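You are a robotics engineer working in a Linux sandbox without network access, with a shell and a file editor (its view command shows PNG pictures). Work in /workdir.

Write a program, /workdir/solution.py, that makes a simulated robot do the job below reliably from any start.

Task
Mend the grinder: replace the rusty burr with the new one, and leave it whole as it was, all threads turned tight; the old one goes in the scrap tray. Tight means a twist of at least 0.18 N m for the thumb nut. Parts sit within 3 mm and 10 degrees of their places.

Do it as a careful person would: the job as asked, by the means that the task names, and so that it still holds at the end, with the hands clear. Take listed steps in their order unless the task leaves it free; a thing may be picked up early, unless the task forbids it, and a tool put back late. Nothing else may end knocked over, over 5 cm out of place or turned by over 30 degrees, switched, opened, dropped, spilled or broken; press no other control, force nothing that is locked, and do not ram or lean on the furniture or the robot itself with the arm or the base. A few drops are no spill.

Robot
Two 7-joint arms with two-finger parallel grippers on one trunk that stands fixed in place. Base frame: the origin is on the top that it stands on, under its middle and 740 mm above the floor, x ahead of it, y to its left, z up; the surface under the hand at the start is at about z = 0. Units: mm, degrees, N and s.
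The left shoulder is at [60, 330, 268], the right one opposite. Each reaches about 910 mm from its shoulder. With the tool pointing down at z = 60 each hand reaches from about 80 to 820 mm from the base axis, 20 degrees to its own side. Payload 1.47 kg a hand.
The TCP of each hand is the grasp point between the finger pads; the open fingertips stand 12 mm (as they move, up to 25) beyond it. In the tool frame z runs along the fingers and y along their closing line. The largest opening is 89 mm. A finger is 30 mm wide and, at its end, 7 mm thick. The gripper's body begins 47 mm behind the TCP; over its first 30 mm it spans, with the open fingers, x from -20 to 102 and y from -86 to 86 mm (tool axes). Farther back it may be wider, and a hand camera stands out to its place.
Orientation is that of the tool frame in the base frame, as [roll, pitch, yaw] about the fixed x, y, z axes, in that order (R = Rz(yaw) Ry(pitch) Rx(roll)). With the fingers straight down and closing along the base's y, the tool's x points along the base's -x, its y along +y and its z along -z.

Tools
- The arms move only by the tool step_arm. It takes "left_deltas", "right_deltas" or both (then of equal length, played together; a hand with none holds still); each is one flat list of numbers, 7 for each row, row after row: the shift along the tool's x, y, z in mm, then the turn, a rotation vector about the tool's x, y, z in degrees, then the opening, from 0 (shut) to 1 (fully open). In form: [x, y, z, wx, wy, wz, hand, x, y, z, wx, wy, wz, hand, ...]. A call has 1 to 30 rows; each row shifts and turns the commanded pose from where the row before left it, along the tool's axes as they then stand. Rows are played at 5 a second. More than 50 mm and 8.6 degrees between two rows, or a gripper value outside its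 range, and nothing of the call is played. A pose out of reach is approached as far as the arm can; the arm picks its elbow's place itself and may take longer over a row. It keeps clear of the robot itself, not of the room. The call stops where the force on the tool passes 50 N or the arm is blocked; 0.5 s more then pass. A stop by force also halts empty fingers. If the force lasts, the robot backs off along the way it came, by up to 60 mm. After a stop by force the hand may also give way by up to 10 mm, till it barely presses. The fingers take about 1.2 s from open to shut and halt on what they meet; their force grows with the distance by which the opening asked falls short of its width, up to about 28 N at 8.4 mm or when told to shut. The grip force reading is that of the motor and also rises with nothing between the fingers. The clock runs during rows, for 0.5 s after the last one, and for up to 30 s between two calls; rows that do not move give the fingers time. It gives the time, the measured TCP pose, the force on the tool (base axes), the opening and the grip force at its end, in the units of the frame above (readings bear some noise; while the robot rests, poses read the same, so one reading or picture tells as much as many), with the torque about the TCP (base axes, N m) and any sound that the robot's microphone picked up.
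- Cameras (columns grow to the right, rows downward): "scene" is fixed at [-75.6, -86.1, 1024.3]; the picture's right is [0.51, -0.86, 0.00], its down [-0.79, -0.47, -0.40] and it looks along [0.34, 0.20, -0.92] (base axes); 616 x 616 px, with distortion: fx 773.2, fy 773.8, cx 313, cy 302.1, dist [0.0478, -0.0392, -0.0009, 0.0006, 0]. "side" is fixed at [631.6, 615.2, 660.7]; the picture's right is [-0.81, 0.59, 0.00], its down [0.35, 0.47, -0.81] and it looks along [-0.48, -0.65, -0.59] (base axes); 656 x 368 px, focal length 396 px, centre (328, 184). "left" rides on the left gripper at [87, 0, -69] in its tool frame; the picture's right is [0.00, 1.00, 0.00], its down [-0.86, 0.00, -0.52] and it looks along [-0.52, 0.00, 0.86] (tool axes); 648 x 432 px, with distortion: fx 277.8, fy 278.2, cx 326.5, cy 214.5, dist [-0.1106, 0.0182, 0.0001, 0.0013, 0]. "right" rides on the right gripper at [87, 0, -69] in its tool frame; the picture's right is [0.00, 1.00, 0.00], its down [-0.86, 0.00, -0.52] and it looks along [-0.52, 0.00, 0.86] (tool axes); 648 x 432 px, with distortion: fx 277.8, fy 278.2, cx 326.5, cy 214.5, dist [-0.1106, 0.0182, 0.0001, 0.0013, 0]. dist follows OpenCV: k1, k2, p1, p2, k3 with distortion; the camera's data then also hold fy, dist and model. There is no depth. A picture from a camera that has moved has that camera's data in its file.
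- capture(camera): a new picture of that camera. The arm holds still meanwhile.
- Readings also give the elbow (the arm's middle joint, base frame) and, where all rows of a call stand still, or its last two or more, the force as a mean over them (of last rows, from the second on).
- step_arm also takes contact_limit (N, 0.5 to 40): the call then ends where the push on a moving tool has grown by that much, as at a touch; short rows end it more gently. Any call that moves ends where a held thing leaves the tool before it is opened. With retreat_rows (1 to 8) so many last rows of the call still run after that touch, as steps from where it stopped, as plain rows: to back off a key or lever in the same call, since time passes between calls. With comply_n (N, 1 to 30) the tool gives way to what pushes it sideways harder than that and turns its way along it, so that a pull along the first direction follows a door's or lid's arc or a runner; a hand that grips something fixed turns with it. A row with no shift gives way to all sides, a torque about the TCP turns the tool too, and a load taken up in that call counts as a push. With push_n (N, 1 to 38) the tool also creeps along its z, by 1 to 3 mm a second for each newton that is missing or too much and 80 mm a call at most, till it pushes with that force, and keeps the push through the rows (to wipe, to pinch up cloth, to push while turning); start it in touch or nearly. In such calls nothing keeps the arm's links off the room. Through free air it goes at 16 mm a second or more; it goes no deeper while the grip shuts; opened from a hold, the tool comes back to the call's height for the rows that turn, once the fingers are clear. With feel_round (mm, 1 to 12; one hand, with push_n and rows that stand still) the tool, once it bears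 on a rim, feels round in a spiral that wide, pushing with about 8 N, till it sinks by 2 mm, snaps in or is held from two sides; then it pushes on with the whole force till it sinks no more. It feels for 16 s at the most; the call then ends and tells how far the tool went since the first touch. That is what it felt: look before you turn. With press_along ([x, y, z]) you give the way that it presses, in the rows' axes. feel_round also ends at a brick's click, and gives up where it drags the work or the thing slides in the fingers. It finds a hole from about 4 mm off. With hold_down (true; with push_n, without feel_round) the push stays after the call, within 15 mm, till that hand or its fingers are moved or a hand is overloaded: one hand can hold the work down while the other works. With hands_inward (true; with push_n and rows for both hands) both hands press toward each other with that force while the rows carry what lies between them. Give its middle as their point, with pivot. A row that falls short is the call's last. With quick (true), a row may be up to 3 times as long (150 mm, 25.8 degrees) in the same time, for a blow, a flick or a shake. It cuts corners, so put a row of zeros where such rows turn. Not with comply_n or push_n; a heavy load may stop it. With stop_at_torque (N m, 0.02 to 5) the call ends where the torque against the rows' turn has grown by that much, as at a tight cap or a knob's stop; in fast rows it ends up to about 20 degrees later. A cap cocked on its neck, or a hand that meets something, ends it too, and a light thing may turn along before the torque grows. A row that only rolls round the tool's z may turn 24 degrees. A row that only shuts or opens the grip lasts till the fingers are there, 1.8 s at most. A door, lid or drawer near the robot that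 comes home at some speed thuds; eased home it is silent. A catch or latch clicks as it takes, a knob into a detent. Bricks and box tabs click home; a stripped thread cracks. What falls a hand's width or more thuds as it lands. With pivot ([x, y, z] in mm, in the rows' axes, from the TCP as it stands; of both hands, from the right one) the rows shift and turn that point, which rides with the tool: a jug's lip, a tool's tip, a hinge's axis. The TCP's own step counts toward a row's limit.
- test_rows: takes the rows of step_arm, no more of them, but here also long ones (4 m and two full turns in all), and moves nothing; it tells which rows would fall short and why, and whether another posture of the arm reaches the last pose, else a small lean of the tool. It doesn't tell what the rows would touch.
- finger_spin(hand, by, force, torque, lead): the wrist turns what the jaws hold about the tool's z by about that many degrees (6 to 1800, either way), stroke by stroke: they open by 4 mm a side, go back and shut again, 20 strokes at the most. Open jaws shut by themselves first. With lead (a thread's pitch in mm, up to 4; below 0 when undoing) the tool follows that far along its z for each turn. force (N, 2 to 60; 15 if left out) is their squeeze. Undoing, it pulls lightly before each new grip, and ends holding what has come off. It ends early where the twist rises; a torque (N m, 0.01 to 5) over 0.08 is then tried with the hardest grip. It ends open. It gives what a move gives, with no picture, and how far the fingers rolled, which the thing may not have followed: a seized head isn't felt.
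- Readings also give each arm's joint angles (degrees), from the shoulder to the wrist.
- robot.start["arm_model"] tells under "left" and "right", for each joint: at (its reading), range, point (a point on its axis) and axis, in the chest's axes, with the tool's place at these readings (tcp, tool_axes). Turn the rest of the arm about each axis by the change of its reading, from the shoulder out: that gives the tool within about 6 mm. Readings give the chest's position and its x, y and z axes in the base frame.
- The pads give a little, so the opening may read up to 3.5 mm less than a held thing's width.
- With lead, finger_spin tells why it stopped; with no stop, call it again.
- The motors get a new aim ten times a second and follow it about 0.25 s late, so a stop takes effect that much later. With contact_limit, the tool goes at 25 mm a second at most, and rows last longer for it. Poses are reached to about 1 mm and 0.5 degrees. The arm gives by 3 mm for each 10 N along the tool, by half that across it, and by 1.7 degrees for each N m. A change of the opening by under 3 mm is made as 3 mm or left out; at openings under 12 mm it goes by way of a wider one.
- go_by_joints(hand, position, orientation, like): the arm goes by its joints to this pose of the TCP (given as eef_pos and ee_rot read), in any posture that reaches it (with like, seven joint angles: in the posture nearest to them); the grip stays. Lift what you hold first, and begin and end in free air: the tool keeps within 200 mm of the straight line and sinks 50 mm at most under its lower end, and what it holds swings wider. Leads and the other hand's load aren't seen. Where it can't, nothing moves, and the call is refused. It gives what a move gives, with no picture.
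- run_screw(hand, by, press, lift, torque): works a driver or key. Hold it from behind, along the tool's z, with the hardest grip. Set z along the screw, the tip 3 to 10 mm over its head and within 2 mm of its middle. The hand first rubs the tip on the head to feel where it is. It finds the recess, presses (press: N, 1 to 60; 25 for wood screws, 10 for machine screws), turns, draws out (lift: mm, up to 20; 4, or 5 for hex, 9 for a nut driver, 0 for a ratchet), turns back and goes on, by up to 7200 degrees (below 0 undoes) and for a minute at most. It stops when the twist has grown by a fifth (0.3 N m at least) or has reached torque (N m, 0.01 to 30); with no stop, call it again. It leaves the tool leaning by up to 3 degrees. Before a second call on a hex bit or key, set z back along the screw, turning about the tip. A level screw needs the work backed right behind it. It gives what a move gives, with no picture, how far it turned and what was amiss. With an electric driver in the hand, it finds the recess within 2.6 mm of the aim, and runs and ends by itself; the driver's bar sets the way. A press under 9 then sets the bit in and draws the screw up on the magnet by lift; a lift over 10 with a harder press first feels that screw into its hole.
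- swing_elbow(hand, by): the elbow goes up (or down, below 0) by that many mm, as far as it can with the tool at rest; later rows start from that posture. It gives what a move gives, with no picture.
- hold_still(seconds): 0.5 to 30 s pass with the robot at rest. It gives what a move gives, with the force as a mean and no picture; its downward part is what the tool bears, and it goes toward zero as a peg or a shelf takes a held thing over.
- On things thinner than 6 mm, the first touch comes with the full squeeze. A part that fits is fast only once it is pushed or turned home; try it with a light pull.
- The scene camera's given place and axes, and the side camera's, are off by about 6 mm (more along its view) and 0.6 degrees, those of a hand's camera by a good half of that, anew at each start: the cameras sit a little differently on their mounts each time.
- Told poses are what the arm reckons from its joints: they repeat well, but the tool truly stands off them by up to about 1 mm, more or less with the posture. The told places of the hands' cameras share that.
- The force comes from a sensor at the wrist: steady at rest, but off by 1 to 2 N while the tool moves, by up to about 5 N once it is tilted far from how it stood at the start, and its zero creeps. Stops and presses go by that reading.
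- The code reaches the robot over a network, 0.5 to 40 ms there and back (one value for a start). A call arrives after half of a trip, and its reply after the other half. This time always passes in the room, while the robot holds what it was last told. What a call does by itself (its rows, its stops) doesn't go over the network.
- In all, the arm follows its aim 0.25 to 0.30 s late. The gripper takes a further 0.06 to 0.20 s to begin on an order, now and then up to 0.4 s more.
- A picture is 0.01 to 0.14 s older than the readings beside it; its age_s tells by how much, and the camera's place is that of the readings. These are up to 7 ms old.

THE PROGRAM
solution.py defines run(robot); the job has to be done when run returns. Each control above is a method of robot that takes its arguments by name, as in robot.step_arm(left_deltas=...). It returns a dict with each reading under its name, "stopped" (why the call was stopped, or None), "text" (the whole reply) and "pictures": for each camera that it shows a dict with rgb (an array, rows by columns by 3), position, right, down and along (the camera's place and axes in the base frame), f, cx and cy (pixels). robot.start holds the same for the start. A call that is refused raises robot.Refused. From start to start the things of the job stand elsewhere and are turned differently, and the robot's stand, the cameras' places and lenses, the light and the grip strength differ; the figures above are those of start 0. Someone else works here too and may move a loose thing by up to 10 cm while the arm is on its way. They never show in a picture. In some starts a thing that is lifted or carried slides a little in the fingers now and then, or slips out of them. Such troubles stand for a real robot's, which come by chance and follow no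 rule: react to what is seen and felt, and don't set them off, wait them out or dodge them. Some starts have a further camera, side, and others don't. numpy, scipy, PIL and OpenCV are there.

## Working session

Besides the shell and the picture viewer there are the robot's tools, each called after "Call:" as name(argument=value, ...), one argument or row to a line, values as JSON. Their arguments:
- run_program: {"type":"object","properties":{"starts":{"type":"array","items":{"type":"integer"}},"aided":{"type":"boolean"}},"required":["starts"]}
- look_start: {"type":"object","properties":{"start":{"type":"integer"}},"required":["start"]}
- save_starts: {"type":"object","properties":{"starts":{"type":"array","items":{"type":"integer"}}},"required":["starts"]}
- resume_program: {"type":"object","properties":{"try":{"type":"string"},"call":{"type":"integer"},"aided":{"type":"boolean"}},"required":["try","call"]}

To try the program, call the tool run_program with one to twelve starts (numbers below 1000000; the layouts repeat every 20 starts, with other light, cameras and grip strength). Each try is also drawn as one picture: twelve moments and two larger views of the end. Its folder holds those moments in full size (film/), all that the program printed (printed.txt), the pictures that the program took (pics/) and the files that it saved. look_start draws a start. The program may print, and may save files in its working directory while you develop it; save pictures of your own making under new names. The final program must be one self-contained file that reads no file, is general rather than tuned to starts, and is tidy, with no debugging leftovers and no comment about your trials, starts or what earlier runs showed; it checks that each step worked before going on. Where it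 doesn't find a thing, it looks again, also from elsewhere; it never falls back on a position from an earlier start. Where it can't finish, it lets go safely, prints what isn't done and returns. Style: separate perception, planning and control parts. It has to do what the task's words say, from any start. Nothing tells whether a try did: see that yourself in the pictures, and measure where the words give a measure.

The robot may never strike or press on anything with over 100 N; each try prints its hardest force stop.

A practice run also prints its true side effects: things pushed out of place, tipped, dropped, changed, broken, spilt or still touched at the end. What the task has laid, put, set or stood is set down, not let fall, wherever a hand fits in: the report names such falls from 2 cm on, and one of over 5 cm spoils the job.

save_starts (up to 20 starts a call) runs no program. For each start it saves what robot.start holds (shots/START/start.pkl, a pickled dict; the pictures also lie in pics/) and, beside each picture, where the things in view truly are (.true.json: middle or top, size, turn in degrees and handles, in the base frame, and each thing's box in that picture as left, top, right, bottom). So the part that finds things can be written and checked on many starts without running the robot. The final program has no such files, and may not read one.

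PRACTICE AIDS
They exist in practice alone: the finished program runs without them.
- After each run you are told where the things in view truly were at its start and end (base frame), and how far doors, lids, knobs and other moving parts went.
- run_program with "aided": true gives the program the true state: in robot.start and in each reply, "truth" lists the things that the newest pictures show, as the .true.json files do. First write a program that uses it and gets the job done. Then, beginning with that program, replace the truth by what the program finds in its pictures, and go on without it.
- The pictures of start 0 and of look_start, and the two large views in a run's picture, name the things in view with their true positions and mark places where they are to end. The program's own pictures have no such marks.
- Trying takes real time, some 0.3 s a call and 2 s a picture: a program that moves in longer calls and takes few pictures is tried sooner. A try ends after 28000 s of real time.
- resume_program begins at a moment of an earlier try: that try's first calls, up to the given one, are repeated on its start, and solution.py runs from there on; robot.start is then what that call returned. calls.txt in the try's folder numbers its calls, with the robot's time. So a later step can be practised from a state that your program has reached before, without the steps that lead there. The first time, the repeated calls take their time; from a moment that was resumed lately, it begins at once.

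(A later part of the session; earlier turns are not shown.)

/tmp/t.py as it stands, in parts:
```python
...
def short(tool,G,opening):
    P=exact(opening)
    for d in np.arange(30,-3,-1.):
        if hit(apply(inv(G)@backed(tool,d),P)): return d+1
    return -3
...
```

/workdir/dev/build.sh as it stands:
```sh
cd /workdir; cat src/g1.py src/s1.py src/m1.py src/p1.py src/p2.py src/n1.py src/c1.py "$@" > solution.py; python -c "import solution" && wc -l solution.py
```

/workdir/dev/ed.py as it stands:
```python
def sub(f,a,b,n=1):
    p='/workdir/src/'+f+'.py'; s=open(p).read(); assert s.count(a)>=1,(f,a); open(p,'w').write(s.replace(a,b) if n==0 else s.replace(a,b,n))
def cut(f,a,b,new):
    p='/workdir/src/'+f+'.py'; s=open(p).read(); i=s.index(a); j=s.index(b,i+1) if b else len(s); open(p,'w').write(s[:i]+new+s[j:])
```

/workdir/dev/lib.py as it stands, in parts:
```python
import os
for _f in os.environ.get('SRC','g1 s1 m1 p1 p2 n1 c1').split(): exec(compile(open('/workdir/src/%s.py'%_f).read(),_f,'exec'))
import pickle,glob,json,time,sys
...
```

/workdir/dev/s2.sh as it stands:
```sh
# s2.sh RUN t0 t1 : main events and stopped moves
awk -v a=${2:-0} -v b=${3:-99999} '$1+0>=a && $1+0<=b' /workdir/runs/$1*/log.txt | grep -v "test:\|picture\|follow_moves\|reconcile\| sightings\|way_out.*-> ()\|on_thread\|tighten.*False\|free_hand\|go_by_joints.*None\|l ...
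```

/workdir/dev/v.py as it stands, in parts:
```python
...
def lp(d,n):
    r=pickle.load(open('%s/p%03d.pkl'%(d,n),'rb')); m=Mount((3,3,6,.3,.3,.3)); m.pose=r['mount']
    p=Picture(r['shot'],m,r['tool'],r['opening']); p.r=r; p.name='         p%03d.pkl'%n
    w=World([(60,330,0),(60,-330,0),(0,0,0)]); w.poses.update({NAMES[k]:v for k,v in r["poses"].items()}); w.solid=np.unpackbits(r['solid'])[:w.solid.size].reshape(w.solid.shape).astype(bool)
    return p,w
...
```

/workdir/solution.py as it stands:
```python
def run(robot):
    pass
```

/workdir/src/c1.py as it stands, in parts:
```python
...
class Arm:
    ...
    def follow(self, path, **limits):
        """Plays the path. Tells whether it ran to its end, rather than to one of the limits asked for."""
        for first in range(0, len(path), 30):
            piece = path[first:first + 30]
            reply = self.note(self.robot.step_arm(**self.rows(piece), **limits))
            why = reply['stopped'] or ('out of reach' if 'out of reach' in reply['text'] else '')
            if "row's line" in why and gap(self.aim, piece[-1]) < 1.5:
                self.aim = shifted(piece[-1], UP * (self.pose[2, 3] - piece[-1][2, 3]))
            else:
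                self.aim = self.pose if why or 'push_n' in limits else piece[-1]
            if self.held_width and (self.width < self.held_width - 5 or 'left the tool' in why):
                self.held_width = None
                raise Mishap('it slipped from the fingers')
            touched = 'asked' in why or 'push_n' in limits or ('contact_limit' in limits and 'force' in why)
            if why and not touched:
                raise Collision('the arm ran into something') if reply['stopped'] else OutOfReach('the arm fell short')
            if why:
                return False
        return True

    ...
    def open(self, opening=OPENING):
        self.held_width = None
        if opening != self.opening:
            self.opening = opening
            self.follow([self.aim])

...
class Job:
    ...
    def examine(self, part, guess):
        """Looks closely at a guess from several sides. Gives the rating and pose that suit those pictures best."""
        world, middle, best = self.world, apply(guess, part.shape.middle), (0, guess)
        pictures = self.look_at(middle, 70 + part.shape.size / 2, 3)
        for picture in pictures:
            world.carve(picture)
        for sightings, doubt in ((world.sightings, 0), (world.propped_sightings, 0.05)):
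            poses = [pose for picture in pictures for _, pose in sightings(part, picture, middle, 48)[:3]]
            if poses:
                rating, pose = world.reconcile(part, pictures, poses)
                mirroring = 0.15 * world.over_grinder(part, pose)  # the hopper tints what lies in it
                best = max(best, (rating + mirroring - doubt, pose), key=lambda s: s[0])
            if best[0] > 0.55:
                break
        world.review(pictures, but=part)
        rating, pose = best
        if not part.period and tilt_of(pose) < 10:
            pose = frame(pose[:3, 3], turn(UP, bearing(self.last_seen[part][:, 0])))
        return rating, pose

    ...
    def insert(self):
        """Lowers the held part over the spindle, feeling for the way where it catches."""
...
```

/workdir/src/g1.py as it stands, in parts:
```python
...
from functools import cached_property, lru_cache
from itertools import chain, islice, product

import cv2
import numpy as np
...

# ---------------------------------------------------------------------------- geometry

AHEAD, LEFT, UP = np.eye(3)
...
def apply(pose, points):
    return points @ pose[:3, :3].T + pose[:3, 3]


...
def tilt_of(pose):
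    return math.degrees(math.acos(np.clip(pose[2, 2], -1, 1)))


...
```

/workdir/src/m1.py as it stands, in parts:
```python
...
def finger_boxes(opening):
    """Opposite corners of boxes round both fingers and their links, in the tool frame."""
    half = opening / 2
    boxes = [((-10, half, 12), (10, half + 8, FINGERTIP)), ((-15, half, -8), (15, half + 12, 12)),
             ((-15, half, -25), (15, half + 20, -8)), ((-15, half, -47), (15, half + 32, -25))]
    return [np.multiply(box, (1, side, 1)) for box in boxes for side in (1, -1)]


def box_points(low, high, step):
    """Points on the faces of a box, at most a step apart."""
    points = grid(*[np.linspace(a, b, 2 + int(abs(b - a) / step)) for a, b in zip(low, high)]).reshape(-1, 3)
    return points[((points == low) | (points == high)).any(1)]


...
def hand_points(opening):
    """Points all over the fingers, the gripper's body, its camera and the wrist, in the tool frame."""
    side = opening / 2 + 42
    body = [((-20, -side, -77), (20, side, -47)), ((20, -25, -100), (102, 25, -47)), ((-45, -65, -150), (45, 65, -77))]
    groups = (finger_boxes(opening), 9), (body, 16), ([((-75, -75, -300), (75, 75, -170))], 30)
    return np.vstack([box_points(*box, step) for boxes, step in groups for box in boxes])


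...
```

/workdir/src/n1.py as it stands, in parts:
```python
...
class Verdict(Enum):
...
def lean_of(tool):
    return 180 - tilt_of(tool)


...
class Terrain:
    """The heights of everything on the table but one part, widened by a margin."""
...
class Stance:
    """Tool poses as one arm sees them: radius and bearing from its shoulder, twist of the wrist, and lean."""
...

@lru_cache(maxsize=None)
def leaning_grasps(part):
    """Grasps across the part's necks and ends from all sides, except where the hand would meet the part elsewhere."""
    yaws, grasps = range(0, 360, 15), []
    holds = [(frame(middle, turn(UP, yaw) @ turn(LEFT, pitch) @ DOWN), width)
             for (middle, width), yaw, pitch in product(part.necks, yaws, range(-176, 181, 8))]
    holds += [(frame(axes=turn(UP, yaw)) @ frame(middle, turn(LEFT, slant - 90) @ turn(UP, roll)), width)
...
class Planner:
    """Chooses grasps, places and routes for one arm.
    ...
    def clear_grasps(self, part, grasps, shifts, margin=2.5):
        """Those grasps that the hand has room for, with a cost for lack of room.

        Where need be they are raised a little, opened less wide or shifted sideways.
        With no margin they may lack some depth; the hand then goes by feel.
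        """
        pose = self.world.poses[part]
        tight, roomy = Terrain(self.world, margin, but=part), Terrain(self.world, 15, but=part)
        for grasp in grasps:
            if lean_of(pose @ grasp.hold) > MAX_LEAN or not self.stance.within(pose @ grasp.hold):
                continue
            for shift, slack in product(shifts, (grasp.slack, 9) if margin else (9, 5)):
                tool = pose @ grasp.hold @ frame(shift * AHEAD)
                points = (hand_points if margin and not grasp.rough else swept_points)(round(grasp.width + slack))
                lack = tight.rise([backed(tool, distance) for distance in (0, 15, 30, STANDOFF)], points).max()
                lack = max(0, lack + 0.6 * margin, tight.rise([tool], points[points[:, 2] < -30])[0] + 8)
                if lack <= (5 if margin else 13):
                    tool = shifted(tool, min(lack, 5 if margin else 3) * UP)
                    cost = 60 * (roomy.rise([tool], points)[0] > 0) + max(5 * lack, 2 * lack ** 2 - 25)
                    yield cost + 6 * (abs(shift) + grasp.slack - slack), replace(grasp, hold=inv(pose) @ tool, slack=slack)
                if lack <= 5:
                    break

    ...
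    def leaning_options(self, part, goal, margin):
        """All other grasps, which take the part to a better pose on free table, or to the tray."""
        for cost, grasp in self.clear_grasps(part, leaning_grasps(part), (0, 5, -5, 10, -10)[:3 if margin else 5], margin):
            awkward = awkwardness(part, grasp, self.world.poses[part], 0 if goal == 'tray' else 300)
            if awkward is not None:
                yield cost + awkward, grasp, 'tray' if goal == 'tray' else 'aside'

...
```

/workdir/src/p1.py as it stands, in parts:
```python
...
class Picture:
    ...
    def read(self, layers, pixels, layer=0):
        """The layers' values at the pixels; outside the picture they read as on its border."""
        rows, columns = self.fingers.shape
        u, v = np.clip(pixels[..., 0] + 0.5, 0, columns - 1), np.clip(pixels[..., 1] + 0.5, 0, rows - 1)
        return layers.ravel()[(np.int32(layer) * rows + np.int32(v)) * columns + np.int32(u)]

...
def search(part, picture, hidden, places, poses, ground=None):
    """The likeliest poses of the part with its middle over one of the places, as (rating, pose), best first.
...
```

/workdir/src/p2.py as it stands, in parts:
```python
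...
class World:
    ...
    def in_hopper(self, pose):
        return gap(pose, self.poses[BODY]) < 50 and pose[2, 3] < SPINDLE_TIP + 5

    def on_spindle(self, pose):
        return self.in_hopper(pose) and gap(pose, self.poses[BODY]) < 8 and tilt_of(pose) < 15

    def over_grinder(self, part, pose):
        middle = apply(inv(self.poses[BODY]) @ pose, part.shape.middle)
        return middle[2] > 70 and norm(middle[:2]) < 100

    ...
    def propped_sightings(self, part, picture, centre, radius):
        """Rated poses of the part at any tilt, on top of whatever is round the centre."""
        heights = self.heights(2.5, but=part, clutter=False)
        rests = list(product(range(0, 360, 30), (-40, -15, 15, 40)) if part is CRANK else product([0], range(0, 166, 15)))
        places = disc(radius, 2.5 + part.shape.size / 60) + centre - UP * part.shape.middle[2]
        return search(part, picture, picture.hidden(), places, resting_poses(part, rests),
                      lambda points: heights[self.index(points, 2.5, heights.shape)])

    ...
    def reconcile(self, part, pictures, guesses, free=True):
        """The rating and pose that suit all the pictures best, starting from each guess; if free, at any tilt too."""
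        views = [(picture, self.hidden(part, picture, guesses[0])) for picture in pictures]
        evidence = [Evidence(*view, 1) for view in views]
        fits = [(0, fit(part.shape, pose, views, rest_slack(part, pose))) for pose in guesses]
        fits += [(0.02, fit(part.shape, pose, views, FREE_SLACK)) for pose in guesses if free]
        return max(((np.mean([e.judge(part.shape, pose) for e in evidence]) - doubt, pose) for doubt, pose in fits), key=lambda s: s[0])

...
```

```bash
cd /workdir; W=150 bash dev/s2.sh 043_start128 250 690 | grep "plan\|RAISED\|examine\|set_down" | head -36; awk '$1+0>=257 && $1+0<=300' runs/043_start128/log.txt | grep "    f" | tail -12 | cut -c1-250 | sed 's/J \[[^]]*\]//; s/stopped in row.*true-b/STOP true-b/'
```

```text
 257 examine rusty burr [219 70 96 y-90 t0] -> (0.62 [203 56 99 y4 t24])
 257 plan rusty burr tray [219 70 231 y-167 t180] -> Plan(tray hold[0 0 62 y-45 l0] w18+17 n9)
 295 examine rusty burr [219 70 96 y-90 t0] -> (0.63 [206 53 97 y-13 t29])
 295 plan rusty burr tray [219 70 231 y-57 t180] -> Plan(tray hold[-2 0 62 y165 l8] w18+17 n7)
 320 pick rusty burr Plan(tray hold[-2 0 62 y165 l8] w18+17 n7) RAISED Mishap('the fingers closed to 23 mm instead of 18')
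 334 examine rusty burr [219 70 96 y-90 t0] -> (0.64 [205 53 98 y-13 t33])
 334 plan rusty burr tray [219 70 231 y168 t180] -> Plan(tray hold[-6 1 61 y-15 l24] w18+17 n4)
 356 pick rusty burr Plan(tray hold[-6 1 61 y-15 l24] w18+17 n4) RAISED Mishap('the fingers closed to 24 mm instead of 18')
 370 examine rusty burr [219 70 96 y-90 t0] -> (0.63 [205 53 98 y-16 t33])
 370 plan rusty burr tray [219 70 231 y-32 t180] -> Plan(tray hold[-10 2 58 y165 l40] w18+17 n5)
 393 pick rusty burr Plan(tray hold[-10 2 58 y165 l40] w18+17 n5) RAISED Mishap('the fingers closed to 24 mm instead of 18')
 407 examine rusty burr [219 70 96 y-90 t0] -> (0.63 [205 53 99 y12 t35])
 407 plan rusty burr tray [219 70 231 y168 t180] -> Plan(tray hold[2 -1 62 y-30 l8] w18+17 n8)
 445 examine rusty burr [219 70 96 y-90 t0] -> (0.63 [205 53 98 y10 t34])
 445 plan rusty burr tray [219 70 231 y-32 t180] -> Plan(tray hold[4 -2 61 y150 l16] w18+17 n9)
 484 examine rusty burr [219 70 96 y-90 t0] -> (0.69 [208 52 99 y-6 t36])
 484 plan rusty burr tray [219 70 231 y-167 t180] -> Plan(tray hold[-16 4 50 y-15 l72] w18+17 n9)
 509 pick rusty burr Plan(tray hold[-16 4 50 y-15 l72] w18+17 n9) RAISED Mishap('the fingers closed to 24 mm instead of 18')
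 523 examine rusty burr [219 70 96 y-90 t0] -> (0.46 [208 50 104 y24 t41])
 568 examine rusty burr [327 -531 0 y-0 t0] -> (0.01 [309 -576 0 y8 t0])
 585 examine rusty burr [363 -559 17 y-105 t99] -> (0 [363 -559 17 y-105 t99])
 585 plan rusty burr tray [370 -533 119 y117 t180] -> Plan(tray hold[-2 0 63 y-15 l24] w18+17 n24)
 638 examine rusty burr [219 70 96 y-90 t0] -> (0.64 [217 50 98 y45 t33])
 638 plan rusty burr tray [219 70 231 y-7 t180] -> Plan(tray hold[-1 1 62 y135 l8] w18+17 n5)
 685 examine rusty burr [275 -241 4 y42 t0] -> (0.78 [276 -242 4 y47 t0])
 685 plan new burr seat [300 -231 138 y147 t180] -> Plan(seat hold[0 0 68 y180 l0] w17+17 n20)
 276.0    f1  [241.7 59.5 184.2 y-41 l24] err [ 0.2  0.2 -0.1] F [-0.2  0.1 -0.4] Tz 0.0 w 33.5   
 277.9    f7 {'contact_limit': 6} [229.6 57.7 157.0 y-41 l24] err [ 0.3 -0.6  0.1] F [-0.1 -0.1 -0.5] Tz -0.02 w 33.5   
 279.5    f1  [233.0 61.8 155.7 y-41 l23] err [ 3.7  3.5 -1.2] F [ 6.7 12.7 -4.9] Tz -0.22 w 19.2   
 280.8    f12 {'contact_limit': 20} [234.4 61.5 164.9 y-41 l24] err [  5.1   3.2 -80. ] F [0.4 1.3 2.4] Tz 0.0 w 18.5  STOP true-believed [ 1.  -5.4 -6.1
 281.7    f36 {'contact_limit': 4} [234.3 61.6 161.3 y-41 l24] err [  5.    3.3 136.8] F [ 2.7  5.  -8.9] Tz -0.09 w 17.9  STOP true-believed [ 0.  -5.6 
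 283.3    f1  [234.4 61.7 161.2 y-42 l24] err [ 5.1  3.4 -0.1] F [ 0.1  0.3 -0.5] Tz 0.01 w 30.4   
 284.9    f5  [252.4 61.6 205.8 y-41 l24] err [4.8 1.7 3.4] F [-0.1  0.2 -0.6] Tz 0.0 w 30.4   
 285.8    f1  [252.2 62.8 205.8 y-41 l24] err [4.6 2.9 3.4] F [ 0.1  0.1 -0.8] Tz 0.0 w 44.5   
 287.8    f6  [212.3 62.8 263.1 y-36 l1] err [3.6 3.3 3.1] F [-0.4  0.5 -0.5] Tz 0.0 w 44.5   
 289.4    f2  [223.2 73.8 234.5 y-37 l1] err [3.4 3.3 2.7] F [-0.1  0.2 -0.3] Tz 0.0 w 44.5   
 292.6    f13  [224.1 73.0 234.8 y-137 l1] err [4.3 2.5 3. ] F [-0.3  0.1 -0.3] Tz 0.0 w 44.5   
 295.8    f13  [223.9 73.5 235.2 y123 l1] err [4.1 3.  3.4] F [-0.2  0.  -0.3] Tz 0.0 w 44.5   
```

```bash
cd /workdir; W=150 bash dev/s2.sh 043_start131 320 680 | grep "plan\|RAISED\|examine\|set_down" | head -30; grep "picture" runs/043_start128/log.txt | awk '$1>=246 && $1<=260'
```

```text
 328 examine rusty burr [220 170 96 y-90 t0] -> (0.73 [206 154 97 y-1 t24])
 328 plan rusty burr tray [220 170 231 y-28 t180] -> Plan(tray hold[-3 3 61 y135 l16] w18+17 n5)
 362 examine rusty burr [220 170 96 y-90 t0] -> (0.66 [205 154 98 y7 t33])
 362 plan rusty burr tray [220 170 231 y147 t180] -> Plan(tray hold[-6 3 61 y-30 l24] w18+17 n4)
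 385 pick rusty burr Plan(tray hold[-6 3 61 y-30 l24] w18+17 n4) RAISED Mishap('the fingers closed to 24 mm instead of 18')
 399 examine rusty burr [220 170 96 y-90 t0] -> (0.70 [205 154 98 y7 t34])
 399 plan rusty burr tray [220 170 231 y-28 t180] -> Plan(tray hold[-2 1 62 y150 l8] w18+17 n5)
 422 pick rusty burr Plan(tray hold[-2 1 62 y150 l8] w18+17 n5) RAISED Mishap('the fingers closed to 23 mm instead of 18')
 435 examine rusty burr [220 170 96 y-90 t0] -> (0.69 [205 154 99 y9 t34])
 435 plan rusty burr tray [220 170 231 y172 t180] -> Plan(tray hold[2 -1 62 y-30 l8] w18+17 n8)
 476 examine rusty burr [220 170 96 y-90 t0] -> (0.70 [204 154 98 y13 t36])
 476 plan rusty burr tray [220 170 231 y-28 t180] -> Plan(tray hold[-9 5 58 y150 l40] w18+17 n4)
 497 pick rusty burr Plan(tray hold[-9 5 58 y150 l40] w18+17 n4) RAISED Mishap('the fingers closed to 25 mm instead of 18')
 511 examine rusty burr [220 170 96 y-90 t0] -> (0.78 [205 154 99 y11 t36])
 511 plan rusty burr tray [220 170 231 y-163 t180] -> Plan(tray hold[-1 2 62 y-60 l8] w18+17 n11)
 546 examine rusty burr [220 170 96 y-90 t0] -> (0.43 [200 151 103 y9 t46])
 589 examine rusty burr [766 98 17 y2 t99] -> (0.07 [725 167 16 y91 t99])
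 606 examine rusty burr [714 99 16 y173 t98] -> (0.08 [725 134 16 y91 t99])
 621 examine rusty burr [425 -172 0 y86 t0] -> (0.01 [402 -142 43 y46 t41])
 637 examine rusty burr [529 641 16 y102 t98] -> (0 [529 641 16 y102 t98])
 637 plan rusty burr tray [347 241 119 y113 t180] -> Plan(tray hold[0 0 62 y120 l0] w18+17 n25)
 668 set_down tray -> None
 677 plan new burr seat [370 -560 400 y-37 t180] -> Plan(seat hold[0 0 68 y180 l0] w17+17 n24)
 249.6 picture 15
 251.5 picture 16
 254.7 picture 17
 257.9 picture 18
```

```bash
cd /workdir; python - <<'E'
exec(open('/workdir/dev/ed.py').read())
cut('m1','@lru_cache(maxsize=None)\ndef swept_points',None,'''@lru_cache(maxsize=None)
def swept_points(opening, width):
    """The hand's points, closer ones on its fingers, and those that the pads pass as they shut to that width."""
    passed = [box for stop in range(width, opening - 8, 16) for box in finger_boxes(stop)[:4]]
    return np.vstack([hand_points(opening), *(box_points(*box, 5) for box in finger_boxes(opening) + passed)])
''')
sub('n1',"""                points = (hand_points if margin and not grasp.rough else swept_points)(round(grasp.width + slack))
""","""                opening = round(grasp.width + slack)
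                points = swept_points(opening, 0 if grasp.rough else round(grasp.width)) if cramped else hand_points(opening)
""")
sub('n1',"""        tight, roomy = Terrain(self.world, margin, but=part), Terrain(self.world, 15, but=part)
""","""        cramped = not margin or self.world.over_grinder(part, pose) and not self.world.on_spindle(pose)
        tight, roomy = Terrain(self.world, margin, but=part), Terrain(self.world, 15, but=part)
""")
sub('n1',"swept_points(opening, 0 if grasp.rough else round(grasp.width)) if cramped else hand_points(opening)","(swept_points(opening, 0) if grasp.rough else\n                          swept_points(opening, round(grasp.width)) if cramped else hand_points(opening))")
sub('c1',"0.15 * world.over_grinder(part, pose)","0.15 * world.in_hopper(pose)")
E
cat > /tmp/t3.py <<'E'
import sys; sys.path.insert(0,'/workdir/dev')
from v import *
st=Stance((60,-330))
for d,n in (('043_start128',19),('043_start128',24),('043_start131',0),('043_start124',0),('043_start133',0)):
    L=open('/workdir/runs/%s/log.txt'%d).read().splitlines(); seen=0
    for i,l in enumerate(L):
        if ' plan ' in l and 'burr' in l and 'Plan' in l:
            nxt=[int(x.split()[-1]) for x in L[i:i+400] if ' picture ' in x]
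            prv=[x for x in L[:i] if ' examine ' in x]
            if not prv or 'burr' not in prv[-1]: continue
            m=re.search(r'-> \(([\d.]+) \[([-\d.]+) ([-\d.]+) ([-\d.]+) y([-\d]+) t(\d+)',prv[-1])
            if not m or float(m[4])<80: continue
            print(d,l[:7],prv[-1].split('->')[1][:45]); seen+=1
            if seen>=2: break
E
sed -n '/def clear_grasps/,/def first_feasible/p' src/n1.py
```

```text
    def clear_grasps(self, part, grasps, shifts, margin=2.5):
        """Those grasps that the hand has room for, with a cost for lack of room.

        Where need be they are raised a little, opened less wide or shifted sideways.
        With no margin they may lack some depth; the hand then goes by feel.
        """
        pose = self.world.poses[part]
        cramped = not margin or self.world.over_grinder(part, pose) and not self.world.on_spindle(pose)
        tight, roomy = Terrain(self.world, margin, but=part), Terrain(self.world, 15, but=part)
        for grasp in grasps:
            if lean_of(pose @ grasp.hold) > MAX_LEAN or not self.stance.within(pose @ grasp.hold):
                continue
            for shift, slack in product(shifts, (grasp.slack, 9) if margin else (9, 5)):
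                tool = pose @ grasp.hold @ frame(shift * AHEAD)
                opening = round(grasp.width + slack)
                points = (swept_points(opening, 0) if grasp.rough else
                          swept_points(opening, round(grasp.width)) if cramped else hand_points(opening))
                lack = tight.rise([backed(tool, distance) for distance in (0, 15, 30, STANDOFF)], points).max()
                lack = max(0, lack + 0.6 * margin, tight.rise([tool], points[points[:, 2] < -30])[0] + 8)
                if lack <= (5 if margin else 13):
                    tool = shifted(tool, min(lack, 5 if margin else 3) * UP)
                    cost = 60 * (roomy.rise([tool], points)[0] > 0) + max(5 * lack, 2 * lack ** 2 - 25)
                    yield cost + 6 * (abs(shift) + grasp.slack - slack), replace(grasp, hold=inv(pose) @ tool, slack=slack)
                if lack <= 5:
                    break

    def first_feasible(self, part, options, start, tries):
```

```bash
cd /workdir; python - <<'E'
exec(open('/workdir/dev/ed.py').read())
sub('n1',"""        cramped = not margin or self.world.over_grinder(part, pose) and not self.world.on_spindle(pose)
""","")
sub('n1',"""                opening = round(grasp.width + slack)
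                points = (swept_points(opening, 0) if grasp.rough else
                          swept_points(opening, round(grasp.width)) if cramped else hand_points(opening))
""","""                opening, shut = round(grasp.width + slack), 0 if grasp.rough else round(grasp.width)
                points = hand_points(opening) if self.world.on_spindle(pose) else swept_points(opening, shut)
""")
E
grep picture runs/043_start131/log.txt | awk '$1>=317 && $1<=365' | tr '\n' ' '; grep picture runs/043_start128/log.txt | awk '$1>=280 && $1<=335' | tr '\n' ' '
cat > /tmp/t3.py <<'E'
exec(open('/tmp/t.py').read().split('for d,n,name')[0])
import time
cases=[]
for d,ns in eval(sys.argv[1]):
    d='/workdir/runs/'+d; pics=[lp(d,n)[0] for n in ns]; w=lp(d,ns[-1])[1]; part=OLD_BURR; G=w.poses[BODY]
    mid=G[:3,3]+125*UP
    poses=[pose for p in pics for _,pose in w.propped_sightings(part,p,mid,48)[:3]]
    r,pose=w.reconcile(part,pics,poses); w.poses[part]=pose
    pl=Planner(w,st,lambda p:Verdict.FREE,st,[]); t=time.time()
    o=sorted(pl.leaning_options(part,'tray',2.5),key=lambda o:o[0])
    print(d[-12:],'%.2f'%r,pose[:3,3].round(),round(tilt_of(pose)),len(o),'%.1fs'%(time.time()-t))
    def pinch(g):
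        P=apply(inv(pose@g.hold)@G,np.array([(0,0,z) for z in range(90,175,2)],float)); P=P[(abs(P[:,0])<18.5)&(P[:,2]<28)&(abs(P[:,1])<g.opening/2)]
        return round(abs(P[:,1]).max()+3.5-8.75,1) if len(P) else None
    print('   ',[(round(c),int(short(pose@g.hold,G,g.opening)),pinch(g),round(lean_of(pose@g.hold))) for c,g,_ in o[:8]])
E
python /tmp/t3.py "[('043_start128',(16,17,18))]"
```

```text
 320.8 picture 30  322.3 picture 31  325.5 picture 32  328.8 picture 33  354.4 picture 34  356.1 picture 35  359.3 picture 36  362.6 picture 37  287.8 picture 19  289.4 picture 20  292.6 picture 21  295.8 picture 22  326.6 picture 23  328.2 picture 24  331.4 picture 25  334.6 picture 26 043_start128 0.52 [204.  56. 100.] 24 63 1.1s
    [(173, -3, np.float64(0.1), 27), (173, -3, np.float64(0.1), 27), (180, -3, np.float64(-1.8), 50), (180, -3, np.float64(-1.8), 50), (190, -3, np.float64(-1.8), 57), (190, -3, np.float64(-1.8), 57), (191, -3, np.float64(-3.3), 28), (194, -3, np.float64(-1.6), 39)]
```

```bash
cd /workdir; python /tmp/t3.py "[('043_start128',(20,21,22)),('043_start128',(24,25,26)),('043_start131',(31,32,33)),('043_start131',(35,36,37))]" | sed 's/np.float64//g'; W=150 bash dev/s2.sh 043_start134 515 1000 | grep "plan\|RAISED\|examine\|set_down" | head -30; grep -h -B4 Collision runs/043_start130/log.txt runs/043_start128/log.txt | cut -c1-210
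```

```text
043_start128 0.53 [206.  54.  98.] 29 53 1.1s
    [(179, -3, (0.4), 29), (179, -3, (0.4), 29), (183, -3, (-2.0), 50), (183, -3, (-2.0), 50), (189, -3, (3.4), 29), (189, -3, (3.4), 29), (194, -3, (2.4), 31), (194, -3, (2.4), 31)]
043_start128 0.54 [206.  54.  98.] 32 40 1.0s
    [(178, -3, (2.5), 28), (178, -3, (2.5), 28), (190, -3, (-1.6), 32), (190, -3, (-1.6), 32), (197, -3, (-2.6), 36), (197, -3, (-2.6), 36), (199, -3, (1.6), 32), (199, -3, (1.6), 32)]
043_start131 0.63 [207. 154.  97.] 24 53 1.0s
    [(165, -3, (2.0), 24), (165, -3, (2.0), 24), (179, -3, (-3.0), 30), (179, -3, (2.7), 30), (179, -3, (-3.0), 30), (179, -3, (2.7), 30), (187, -3, (-3.8), 35), (187, -3, (-3.8), 35)]
043_start131 0.56 [205. 154.  98.] 33 37 0.9s
    [(172, -3, (3.5), 25), (172, -3, (3.5), 25), (175, -3, (2.7), 28), (175, -3, (2.7), 28), (185, -3, (-1.4), 49), (185, -3, (-1.4), 49), (187, -3, (0.6), 30), (187, -3, (0.6), 30)]
 528 examine new burr [271 120 96 y-90 t0] -> (0.78 [250 102 110 y-157 t97])
 528 plan new burr seat [271 120 231 y-170 t180] -> Plan(aside hold[-20 -0 42 y-0 l96] w18+5 n3)
 546 pick new burr Plan(aside hold[-20 -0 42 y-0 l96] w18+5 n3) RAISED Mishap('the fingers met something')
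 560 examine new burr [271 120 96 y-90 t0] -> (0.76 [250 102 110 y-134 t95])
 560 plan new burr seat [271 120 231 y-10 t180] -> Plan(aside hold[-19 4 50 y165 l56] w18+9 n7)
 577 pick new burr Plan(aside hold[-19 4 50 y165 l56] w18+9 n7) RAISED Mishap('the hand met something')
 601 examine new burr [128 267 17 y-93 t101] -> (0.37 [125 256 24 y-104 t106])
 619 examine new burr [271 120 96 y-90 t0] -> (0.80 [250 103 110 y-171 t96])
 619 plan new burr seat [271 120 231 y165 t180] -> Plan(aside hold[-19 4 50 y-15 l56] w18+9 n9)
 637 pick new burr Plan(aside hold[-19 4 50 y-15 l56] w18+9 n9) RAISED Mishap('the hand met something')
 651 examine new burr [271 120 96 y-90 t0] -> (0.76 [251 103 110 y-169 t96])
 651 plan new burr seat [271 120 231 y-10 t180] -> Plan(aside hold[-19 4 50 y165 l56] w18+9 n8)
 672 pick new burr Plan(aside hold[-19 4 50 y165 l56] w18+9 n8) RAISED Mishap('the fingers met something')
 696 examine new burr [128 267 16 y-94 t98] -> (0.37 [124 257 22 y-104 t108])
 715 examine new burr [271 120 96 y-90 t0] -> (0.79 [251 103 109 y-169 t96])
 715 plan new burr seat [271 120 231 y165 t180] -> Plan(aside hold[-19 4 50 y-15 l56] w18+9 n9)
 733 pick new burr Plan(aside hold[-19 4 50 y-15 l56] w18+9 n9) RAISED Mishap('the hand met something')
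 748 examine new burr [271 120 96 y-90 t0] -> (0.77 [250 102 109 y-162 t95])
 748 plan new burr seat [271 120 231 y-10 t180] -> Plan(aside hold[-18 8 45 y150 l88] w18+9 n7)
 770 pick new burr Plan(aside hold[-18 8 45 y150 l88] w18+9 n7) RAISED Mishap('the fingers closed to 0 mm instead of 18')
 797 examine new burr [128 269 16 y-94 t99] -> (0.37 [124 269 16 y-105 t98])
 815 examine new burr [271 120 96 y-90 t0] -> (0.80 [249 104 110 y-170 t96])
 815 plan new burr seat [271 120 231 y165 t180] -> Plan(aside hold[-18 8 45 y-30 l88] w18+9 n8)
 852 set_down aside -> None
 852 plan new burr seat [236 -35 80 y150 t170] -> Plan(aside hold[-15 9 54 y-30 l56] w18+17 n8)
 877 set_down aside -> None
 877 plan new burr seat [185 -33 89 y120 t130] -> Plan(seat hold[0 0 68 y-90 l0] w17+17 n11)
 883 plan new burr seat [212 -80 113 y67 t180] -> Plan(seat hold[0 0 68 y-90 l0] w17+17 n5)
 909 plan lid seat [271 120 249 y0 t180] -> Plan(aside hold[-57 -15 -3 y-75 l121] w11+17 n19)
 956 examine lid [229 -45 0 y-0 t0] -> (0.74 [229 -45 0 y162 t0])
 275.2    f1  [227.9 181.5 172.0 y164 l27] err [-0.4 -0.3 -0. ] F [ 0.6 -0.1 -0.2] Tz 0.0 w 21.6 J [ 38  14  44 118 -47  50 128]  
 276.3    f1 {'contact_limit': 10} [234.9 183.7 159.3 y164 l28] err [-0.2  0.2  0.6] F [ 0.6  0.1 -0.3] Tz -0.01 w 21.6 J [ 36  17  45 118 -51  50 130]  
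 278.1    f6 {'contact_limit': 6} [245.3 185.7 140.7 y164 l27] err [-3.3 -1.1  8.6] F [ 0.4  0.  -0.8] Tz -0.02 w 21.6 J [ 37  20  43 117 -54  49 131] stopped in row 6 (right hand): the force on the tool change
 279.7    f1  [245.1 186.1 144.6 y164 l28] err [-0.2  0.4  3.9] F [ 0.5 -0.6  0.7] Tz -0.01 w 0.0 J [ 37  19  44 117 -54  49 131] stopped in row 1 (right hand): the held thing left the tool; the comma 
 279.7 pick rusty burr Plan(tray hold[-21.8 5.3 43.8 y-15 l64] w18+5 n6) RAISED Collision('the arm ran into something')
--
 860.1    f1 {'contact_limit': 10} [262.6 101.2 152.3 y36 l46] err [ 1.3 -0.  -0.4] F [-0.7  0.1  0.1] Tz 0.08 w 26.0 J [  52   50   18   62   -5  116 -146]  
 860.9    f1  [261.6 101.1 152.1 y36 l47] err [ 0.3 -0.1 -0.6] F [-0.4  0.2  0. ] Tz 0.07 w 26.0 J [  52   50   18   62   -5  116 -146]  
 862.6    f6 {'contact_limit': 6} [252.4 88.8 139.3 y36 l47] err [2.7 6.  7.2] F [-3.5 -1.5  1.6] Tz -0.04 w 26.0 J [  51   46   19   70   -5  112 -146] stopped in row 6 (right hand): the force on the tool chan
 864.3    f1  [253.1 90.5 142.1 y36 l47] err [0.7 1.7 2.8] F [-1.2  0.3  1.4] Tz 0.05 w 0.0 J [  51   47   19   69   -5  112 -146] stopped in row 1 (right hand): the held thing left the tool; the comma 
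 864.3 pick new burr Plan(aside hold[-22.0 5.1 49.2 y-15 l48] w18+9 n14) RAISED Collision('the arm ran into something')
```

```bash
cd /workdir; python - <<'E'
exec(open('/workdir/dev/ed.py').read())
sub('c1',"if self.held_width and (self.width < self.held_width - 5 or 'left the tool' in why):","if 'left the tool' in why or (self.held_width and self.width < self.held_width - 5):")
E
bash dev/build.sh; awk 'length>120{n++} length>125{m++} END{print n,m}' solution.py; awk 'length>120{print FILENAME":"FNR": "length}' src/{g1,s1,m1,p1,p2,n1,c1}.py | tr '\n' ' '; python - <<'E'
import ast,re,collections
s=open('/workdir/solution.py').read(); t=ast.parse(s)
words=collections.Counter(re.findall(r'\w+',s))
names=[n.name for n in ast.walk(t) if isinstance(n,(ast.FunctionDef,ast.ClassDef))]
names+=[x.id for n in t.body if isinstance(n,ast.Assign) for tg in n.targets for x in ast.walk(tg) if isinstance(x,ast.Name)]
names+=[a.asname or a.name for n in t.body if isinstance(n,(ast.Import,ast.ImportFrom)) for a in n.names]
names+=[n.attr for n in ast.walk(t) if isinstance(n,ast.Attribute) and isinstance(n.ctx,ast.Store)]
print('\nunused',[n for n in set(names) if words[n]<2])
for f in ast.walk(t):
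    if isinstance(f,ast.FunctionDef):
        st={x.id for x in ast.walk(f) if isinstance(x,ast.Name) and isinstance(x.ctx,ast.Store)}|{a.arg for a in f.args.args}
        ld={x.id for x in ast.walk(f) if isinstance(x,ast.Name) and isinstance(x.ctx,ast.Load)}
        u=st-ld-{'_','self'}
        if u: print(f.name,u)
print([f.name for f in ast.walk(t) if isinstance(f,(ast.FunctionDef,ast.ClassDef)) and not ast.get_docstring(f) and f.end_lineno-f.lineno>9])
E
```

```text
1907 solution.py
35 13
src/m1.py:54: 125 src/m1.py:67: 122 src/p1.py:121: 122 src/p1.py:134: 125 src/p1.py:211: 130 src/p1.py:231: 123 src/p2.py:20: 123 src/p2.py:24: 133 src/p2.py:29: 121 src/p2.py:42: 122 src/p2.py:104: 135 src/p2.py:137: 122 src/p2.py:158: 136 src/p2.py:175: 122 src/p2.py:181: 133 src/p2.py:185: 126 src/p2.py:197: 122 src/n1.py:43: 125 src/n1.py:110: 126 src/n1.py:126: 122 src/n1.py:207: 128 src/n1.py:216: 121 src/n1.py:223: 129 src/n1.py:288: 134 src/n1.py:291: 131 src/n1.py:316: 125 src/n1.py:318: 123 src/n1.py:345: 124 src/n1.py:353: 125 src/n1.py:387: 123 src/n1.py:420: 123 src/c1.py:62: 124 src/c1.py:279: 137 src/c1.py:373: 121 src/c1.py:559: 126 
unused []
insert {'grasp'}
['Part', 'Picture', 'Grasp', 'Job', '__init__', '_fill', '__init__', 'verdict', 'get_ready', 'find_grinder', 'screw_on', 'bring', 'run']
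```

```bash
cd /workdir; mkdir -p tmp/src_043; cp src/*.py tmp/src_043/; python - <<'E'
import re
for f in 'p1 p2 n1 c1'.split():
    p='/workdir/src/%s.py'%f; s=open(p).read()
    s=re.sub(r'key=lambda (\w+): \1\[0\]',r'key=MERIT',s)
    s=re.sub(r'key=lambda (\w+): -\1\[0\]',r'key=MERIT, reverse=True',s)
    s=s.replace('MERIT','SCORE')
    open(p,'w').write(s)
exec(open('/workdir/dev/ed.py').read())
sub('g1',"from itertools import chain, islice, product\n","from itertools import chain, islice, product\nfrom operator import itemgetter\n")
sub('g1',"# ---------------------------------------------------------------------------- geometry\n","SCORE = itemgetter(0)  # ratings and costs come first in their tuples\n\n# ---------------------------------------------------------------------------- geometry\n")
E
awk 'length>120{print FILENAME":"FNR": "$0}' src/{g1,s1,m1,p1,p2,n1,c1}.py
```

```text
src/m1.py:54:     rests=((0, 90), (0, 153)), seat=164, grip=27, width=27, necks=(((0, 0, 7), 27),), ends=(((0, 0, 10), 20, 0),), topple=24)
src/m1.py:67: TRAY = Part('scrap tray', Shape(boxes=[(BLUE, (-68, -53, 0), (68, 53, 26.6))], hollow=((-65, -50, 4), (65, 50, 28))), 180)
src/p1.py:121:         self.contours = np.stack([np.where(hidden, self.UNSEEN, swell(c * ~hidden, tolerance)) for c in picture.contours])
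src/p1.py:134:         return edges * np.prod([(0.05 + alike[:, colours == c].mean(1) / 100) ** s for c, s in zip(kinds, shares)], 0) / 1.05
src/p1.py:211:     rarest = min(set(shape.colours), key=lambda c: (picture.likeness[c] > 50).sum() if (shape.colours == c).mean() > 0.1 else 1e9)
src/p1.py:231:     fitted = [fit(shape, pose, [(picture, hidden)], FREE_SLACK if ground else rest_slack(part, pose)) for pose in distinct]
src/p2.py:20:     spots = grid(np.linspace(14 - half, half - 14, 8), [14, 0.2 * length, 0.4 * length, 0.75 * length], [0]).reshape(-1, 3)
src/p2.py:24:     papers = [cv2.blur(np.float32(picture.likeness[PAPER]) - picture.likeness[TABLE], (5, 5)) * ~hidden for picture, hidden in views]
src/p2.py:29:         ratings = sum(picture.read(paper, picture.project(placed)) @ signs for (picture, _), paper in zip(views, papers))
src/p2.py:42:         self.cells = self.CORNER + grid(np.arange(90), np.arange(145), np.arange(16)) * (self.CELL, self.CELL, self.LAYER)
src/p2.py:104:         heights = cv2.resize(self.clutter() * clutter, None, fx=self.CELL / cell, fy=self.CELL / cell, interpolation=cv2.INTER_NEAREST)
src/p2.py:137:         rests = list(product(range(0, 360, 30), (-40, -15, 15, 40)) if part is CRANK else product([0], range(0, 166, 15)))
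src/p2.py:158:         return max(((np.mean([e.judge(part.shape, pose) for e in evidence]) - doubt, pose) for doubt, pose in fits), key=SCORE)
src/p2.py:175:         found = [s for picture in pictures for s in self.sightings(part, picture, self.poses[BODY][:3, 3], 520, True)[:3]]
src/p2.py:181:                 best = max(best, (np.mean([Evidence(*view, 2).judge(part.shape, pose) for view in views]), pose), key=SCORE)
src/p2.py:185:         return [(part, pose) for part, pose in self.things(but) if part not in FIXTURES and not self.over_grinder(part, pose)]
src/p2.py:197:         """Notes the new places of loose things that the picture shows to have been moved. Tells whether there are any."""
src/n1.py:43:     return [frame(start[:3, 3] + motion * k / count, start[:3, :3] @ turn(rotation, k / count)) for k in range(1, count + 1)]
src/n1.py:110:                 count = 1 + int(max(gap(self.decode(p), self.decode(q)) / 36, norm([(q - p)[1:3].sum(), *(q - p)[3:]]) / 7.8))
src/n1.py:126:             yield [pose for a, b in zip(stops, stops[1:]) if abs(a - b).max() > 1e-3 for pose in between(a, b, angle=8.4)]
src/n1.py:207:         pose[:3, 3] = -apply(pose, part.shape.middle) * (1, 1, 0) - UP * (apply(pose, part.shape.skin[:3000])[:, 2].min() - 0.5)
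src/n1.py:216:     """The cost of taking the part from this pose by a leaning grasp and setting it down; None if that cannot be done."""
src/n1.py:223:     return max(leans) + sum(leans) / 4 + 2 * skew * (part is not LID) + (lying if stage else 2 * tilt_of(tool @ inv(grasp.hold)))
src/n1.py:288:         lacks += [160 - places[:, 0], 210 - norm(places, axis=1), 100 - headroom[cells], 2 * (45 + part.shape.size / 3 - room[cells])]
src/n1.py:291:         costs = norm(places - grinder, axis=1) + norm((places - start[:3, 3])[:, :2], axis=1) / 4 + 5 * np.maximum(lacks, 0).sum(0)
src/n1.py:316:         outline = apply(inv(grasp.hold), part.shape.skin[:100]) @ tools[:, :3, :3].transpose(0, 2, 1) + tools[:, None, :3, 3]
src/n1.py:318:         blocked, cramped = (Terrain(self.world, margin, but=part).rise(tools, grasp.load(part)) > 1 for margin in (10, 30))
src/n1.py:345:         return self.varied(sorted(tools, key=lambda tool: gap(tool @ inv(grasp.hold), tray) + self.effort(tool, start) / 2))
src/n1.py:353:                 cost = self.effort(tool, start) + 100 * (part is LID and yaw != 0) + (part is NUT) * self.stance.strain(tool)
src/n1.py:387:                     yield cost + 6 * (abs(shift) + grasp.slack - slack), replace(grasp, hold=inv(pose) @ tool, slack=slack)
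src/n1.py:420:         for cost, grasp in self.clear_grasps(part, leaning_grasps(part), (0, 5, -5, 10, -10)[:3 if margin else 5], margin):
src/c1.py:62:             rows += [*step[:3, 3], *Rotation.from_matrix(step[:3, :3]).as_rotvec(degrees=True), self.opening / FULL_OPENING]
src/c1.py:279:             pose = fit(whole.shape, pose, views, np.array([10, 10, 0.01, 0.01, 0.01, 5]) * (1 if first else 0.05), start, self.arm.mount)
src/c1.py:373:             if gap(pose, believed) > 4 or not same_pose(part, pose, believed, 8, 8) or not alike(pose, believed, 45, 10):
src/c1.py:559:         return {'aside': not self.world.over_grinder(part, pose), 'tray': self.world.in_tray(part, pose), 'seat': False}[goal]
```

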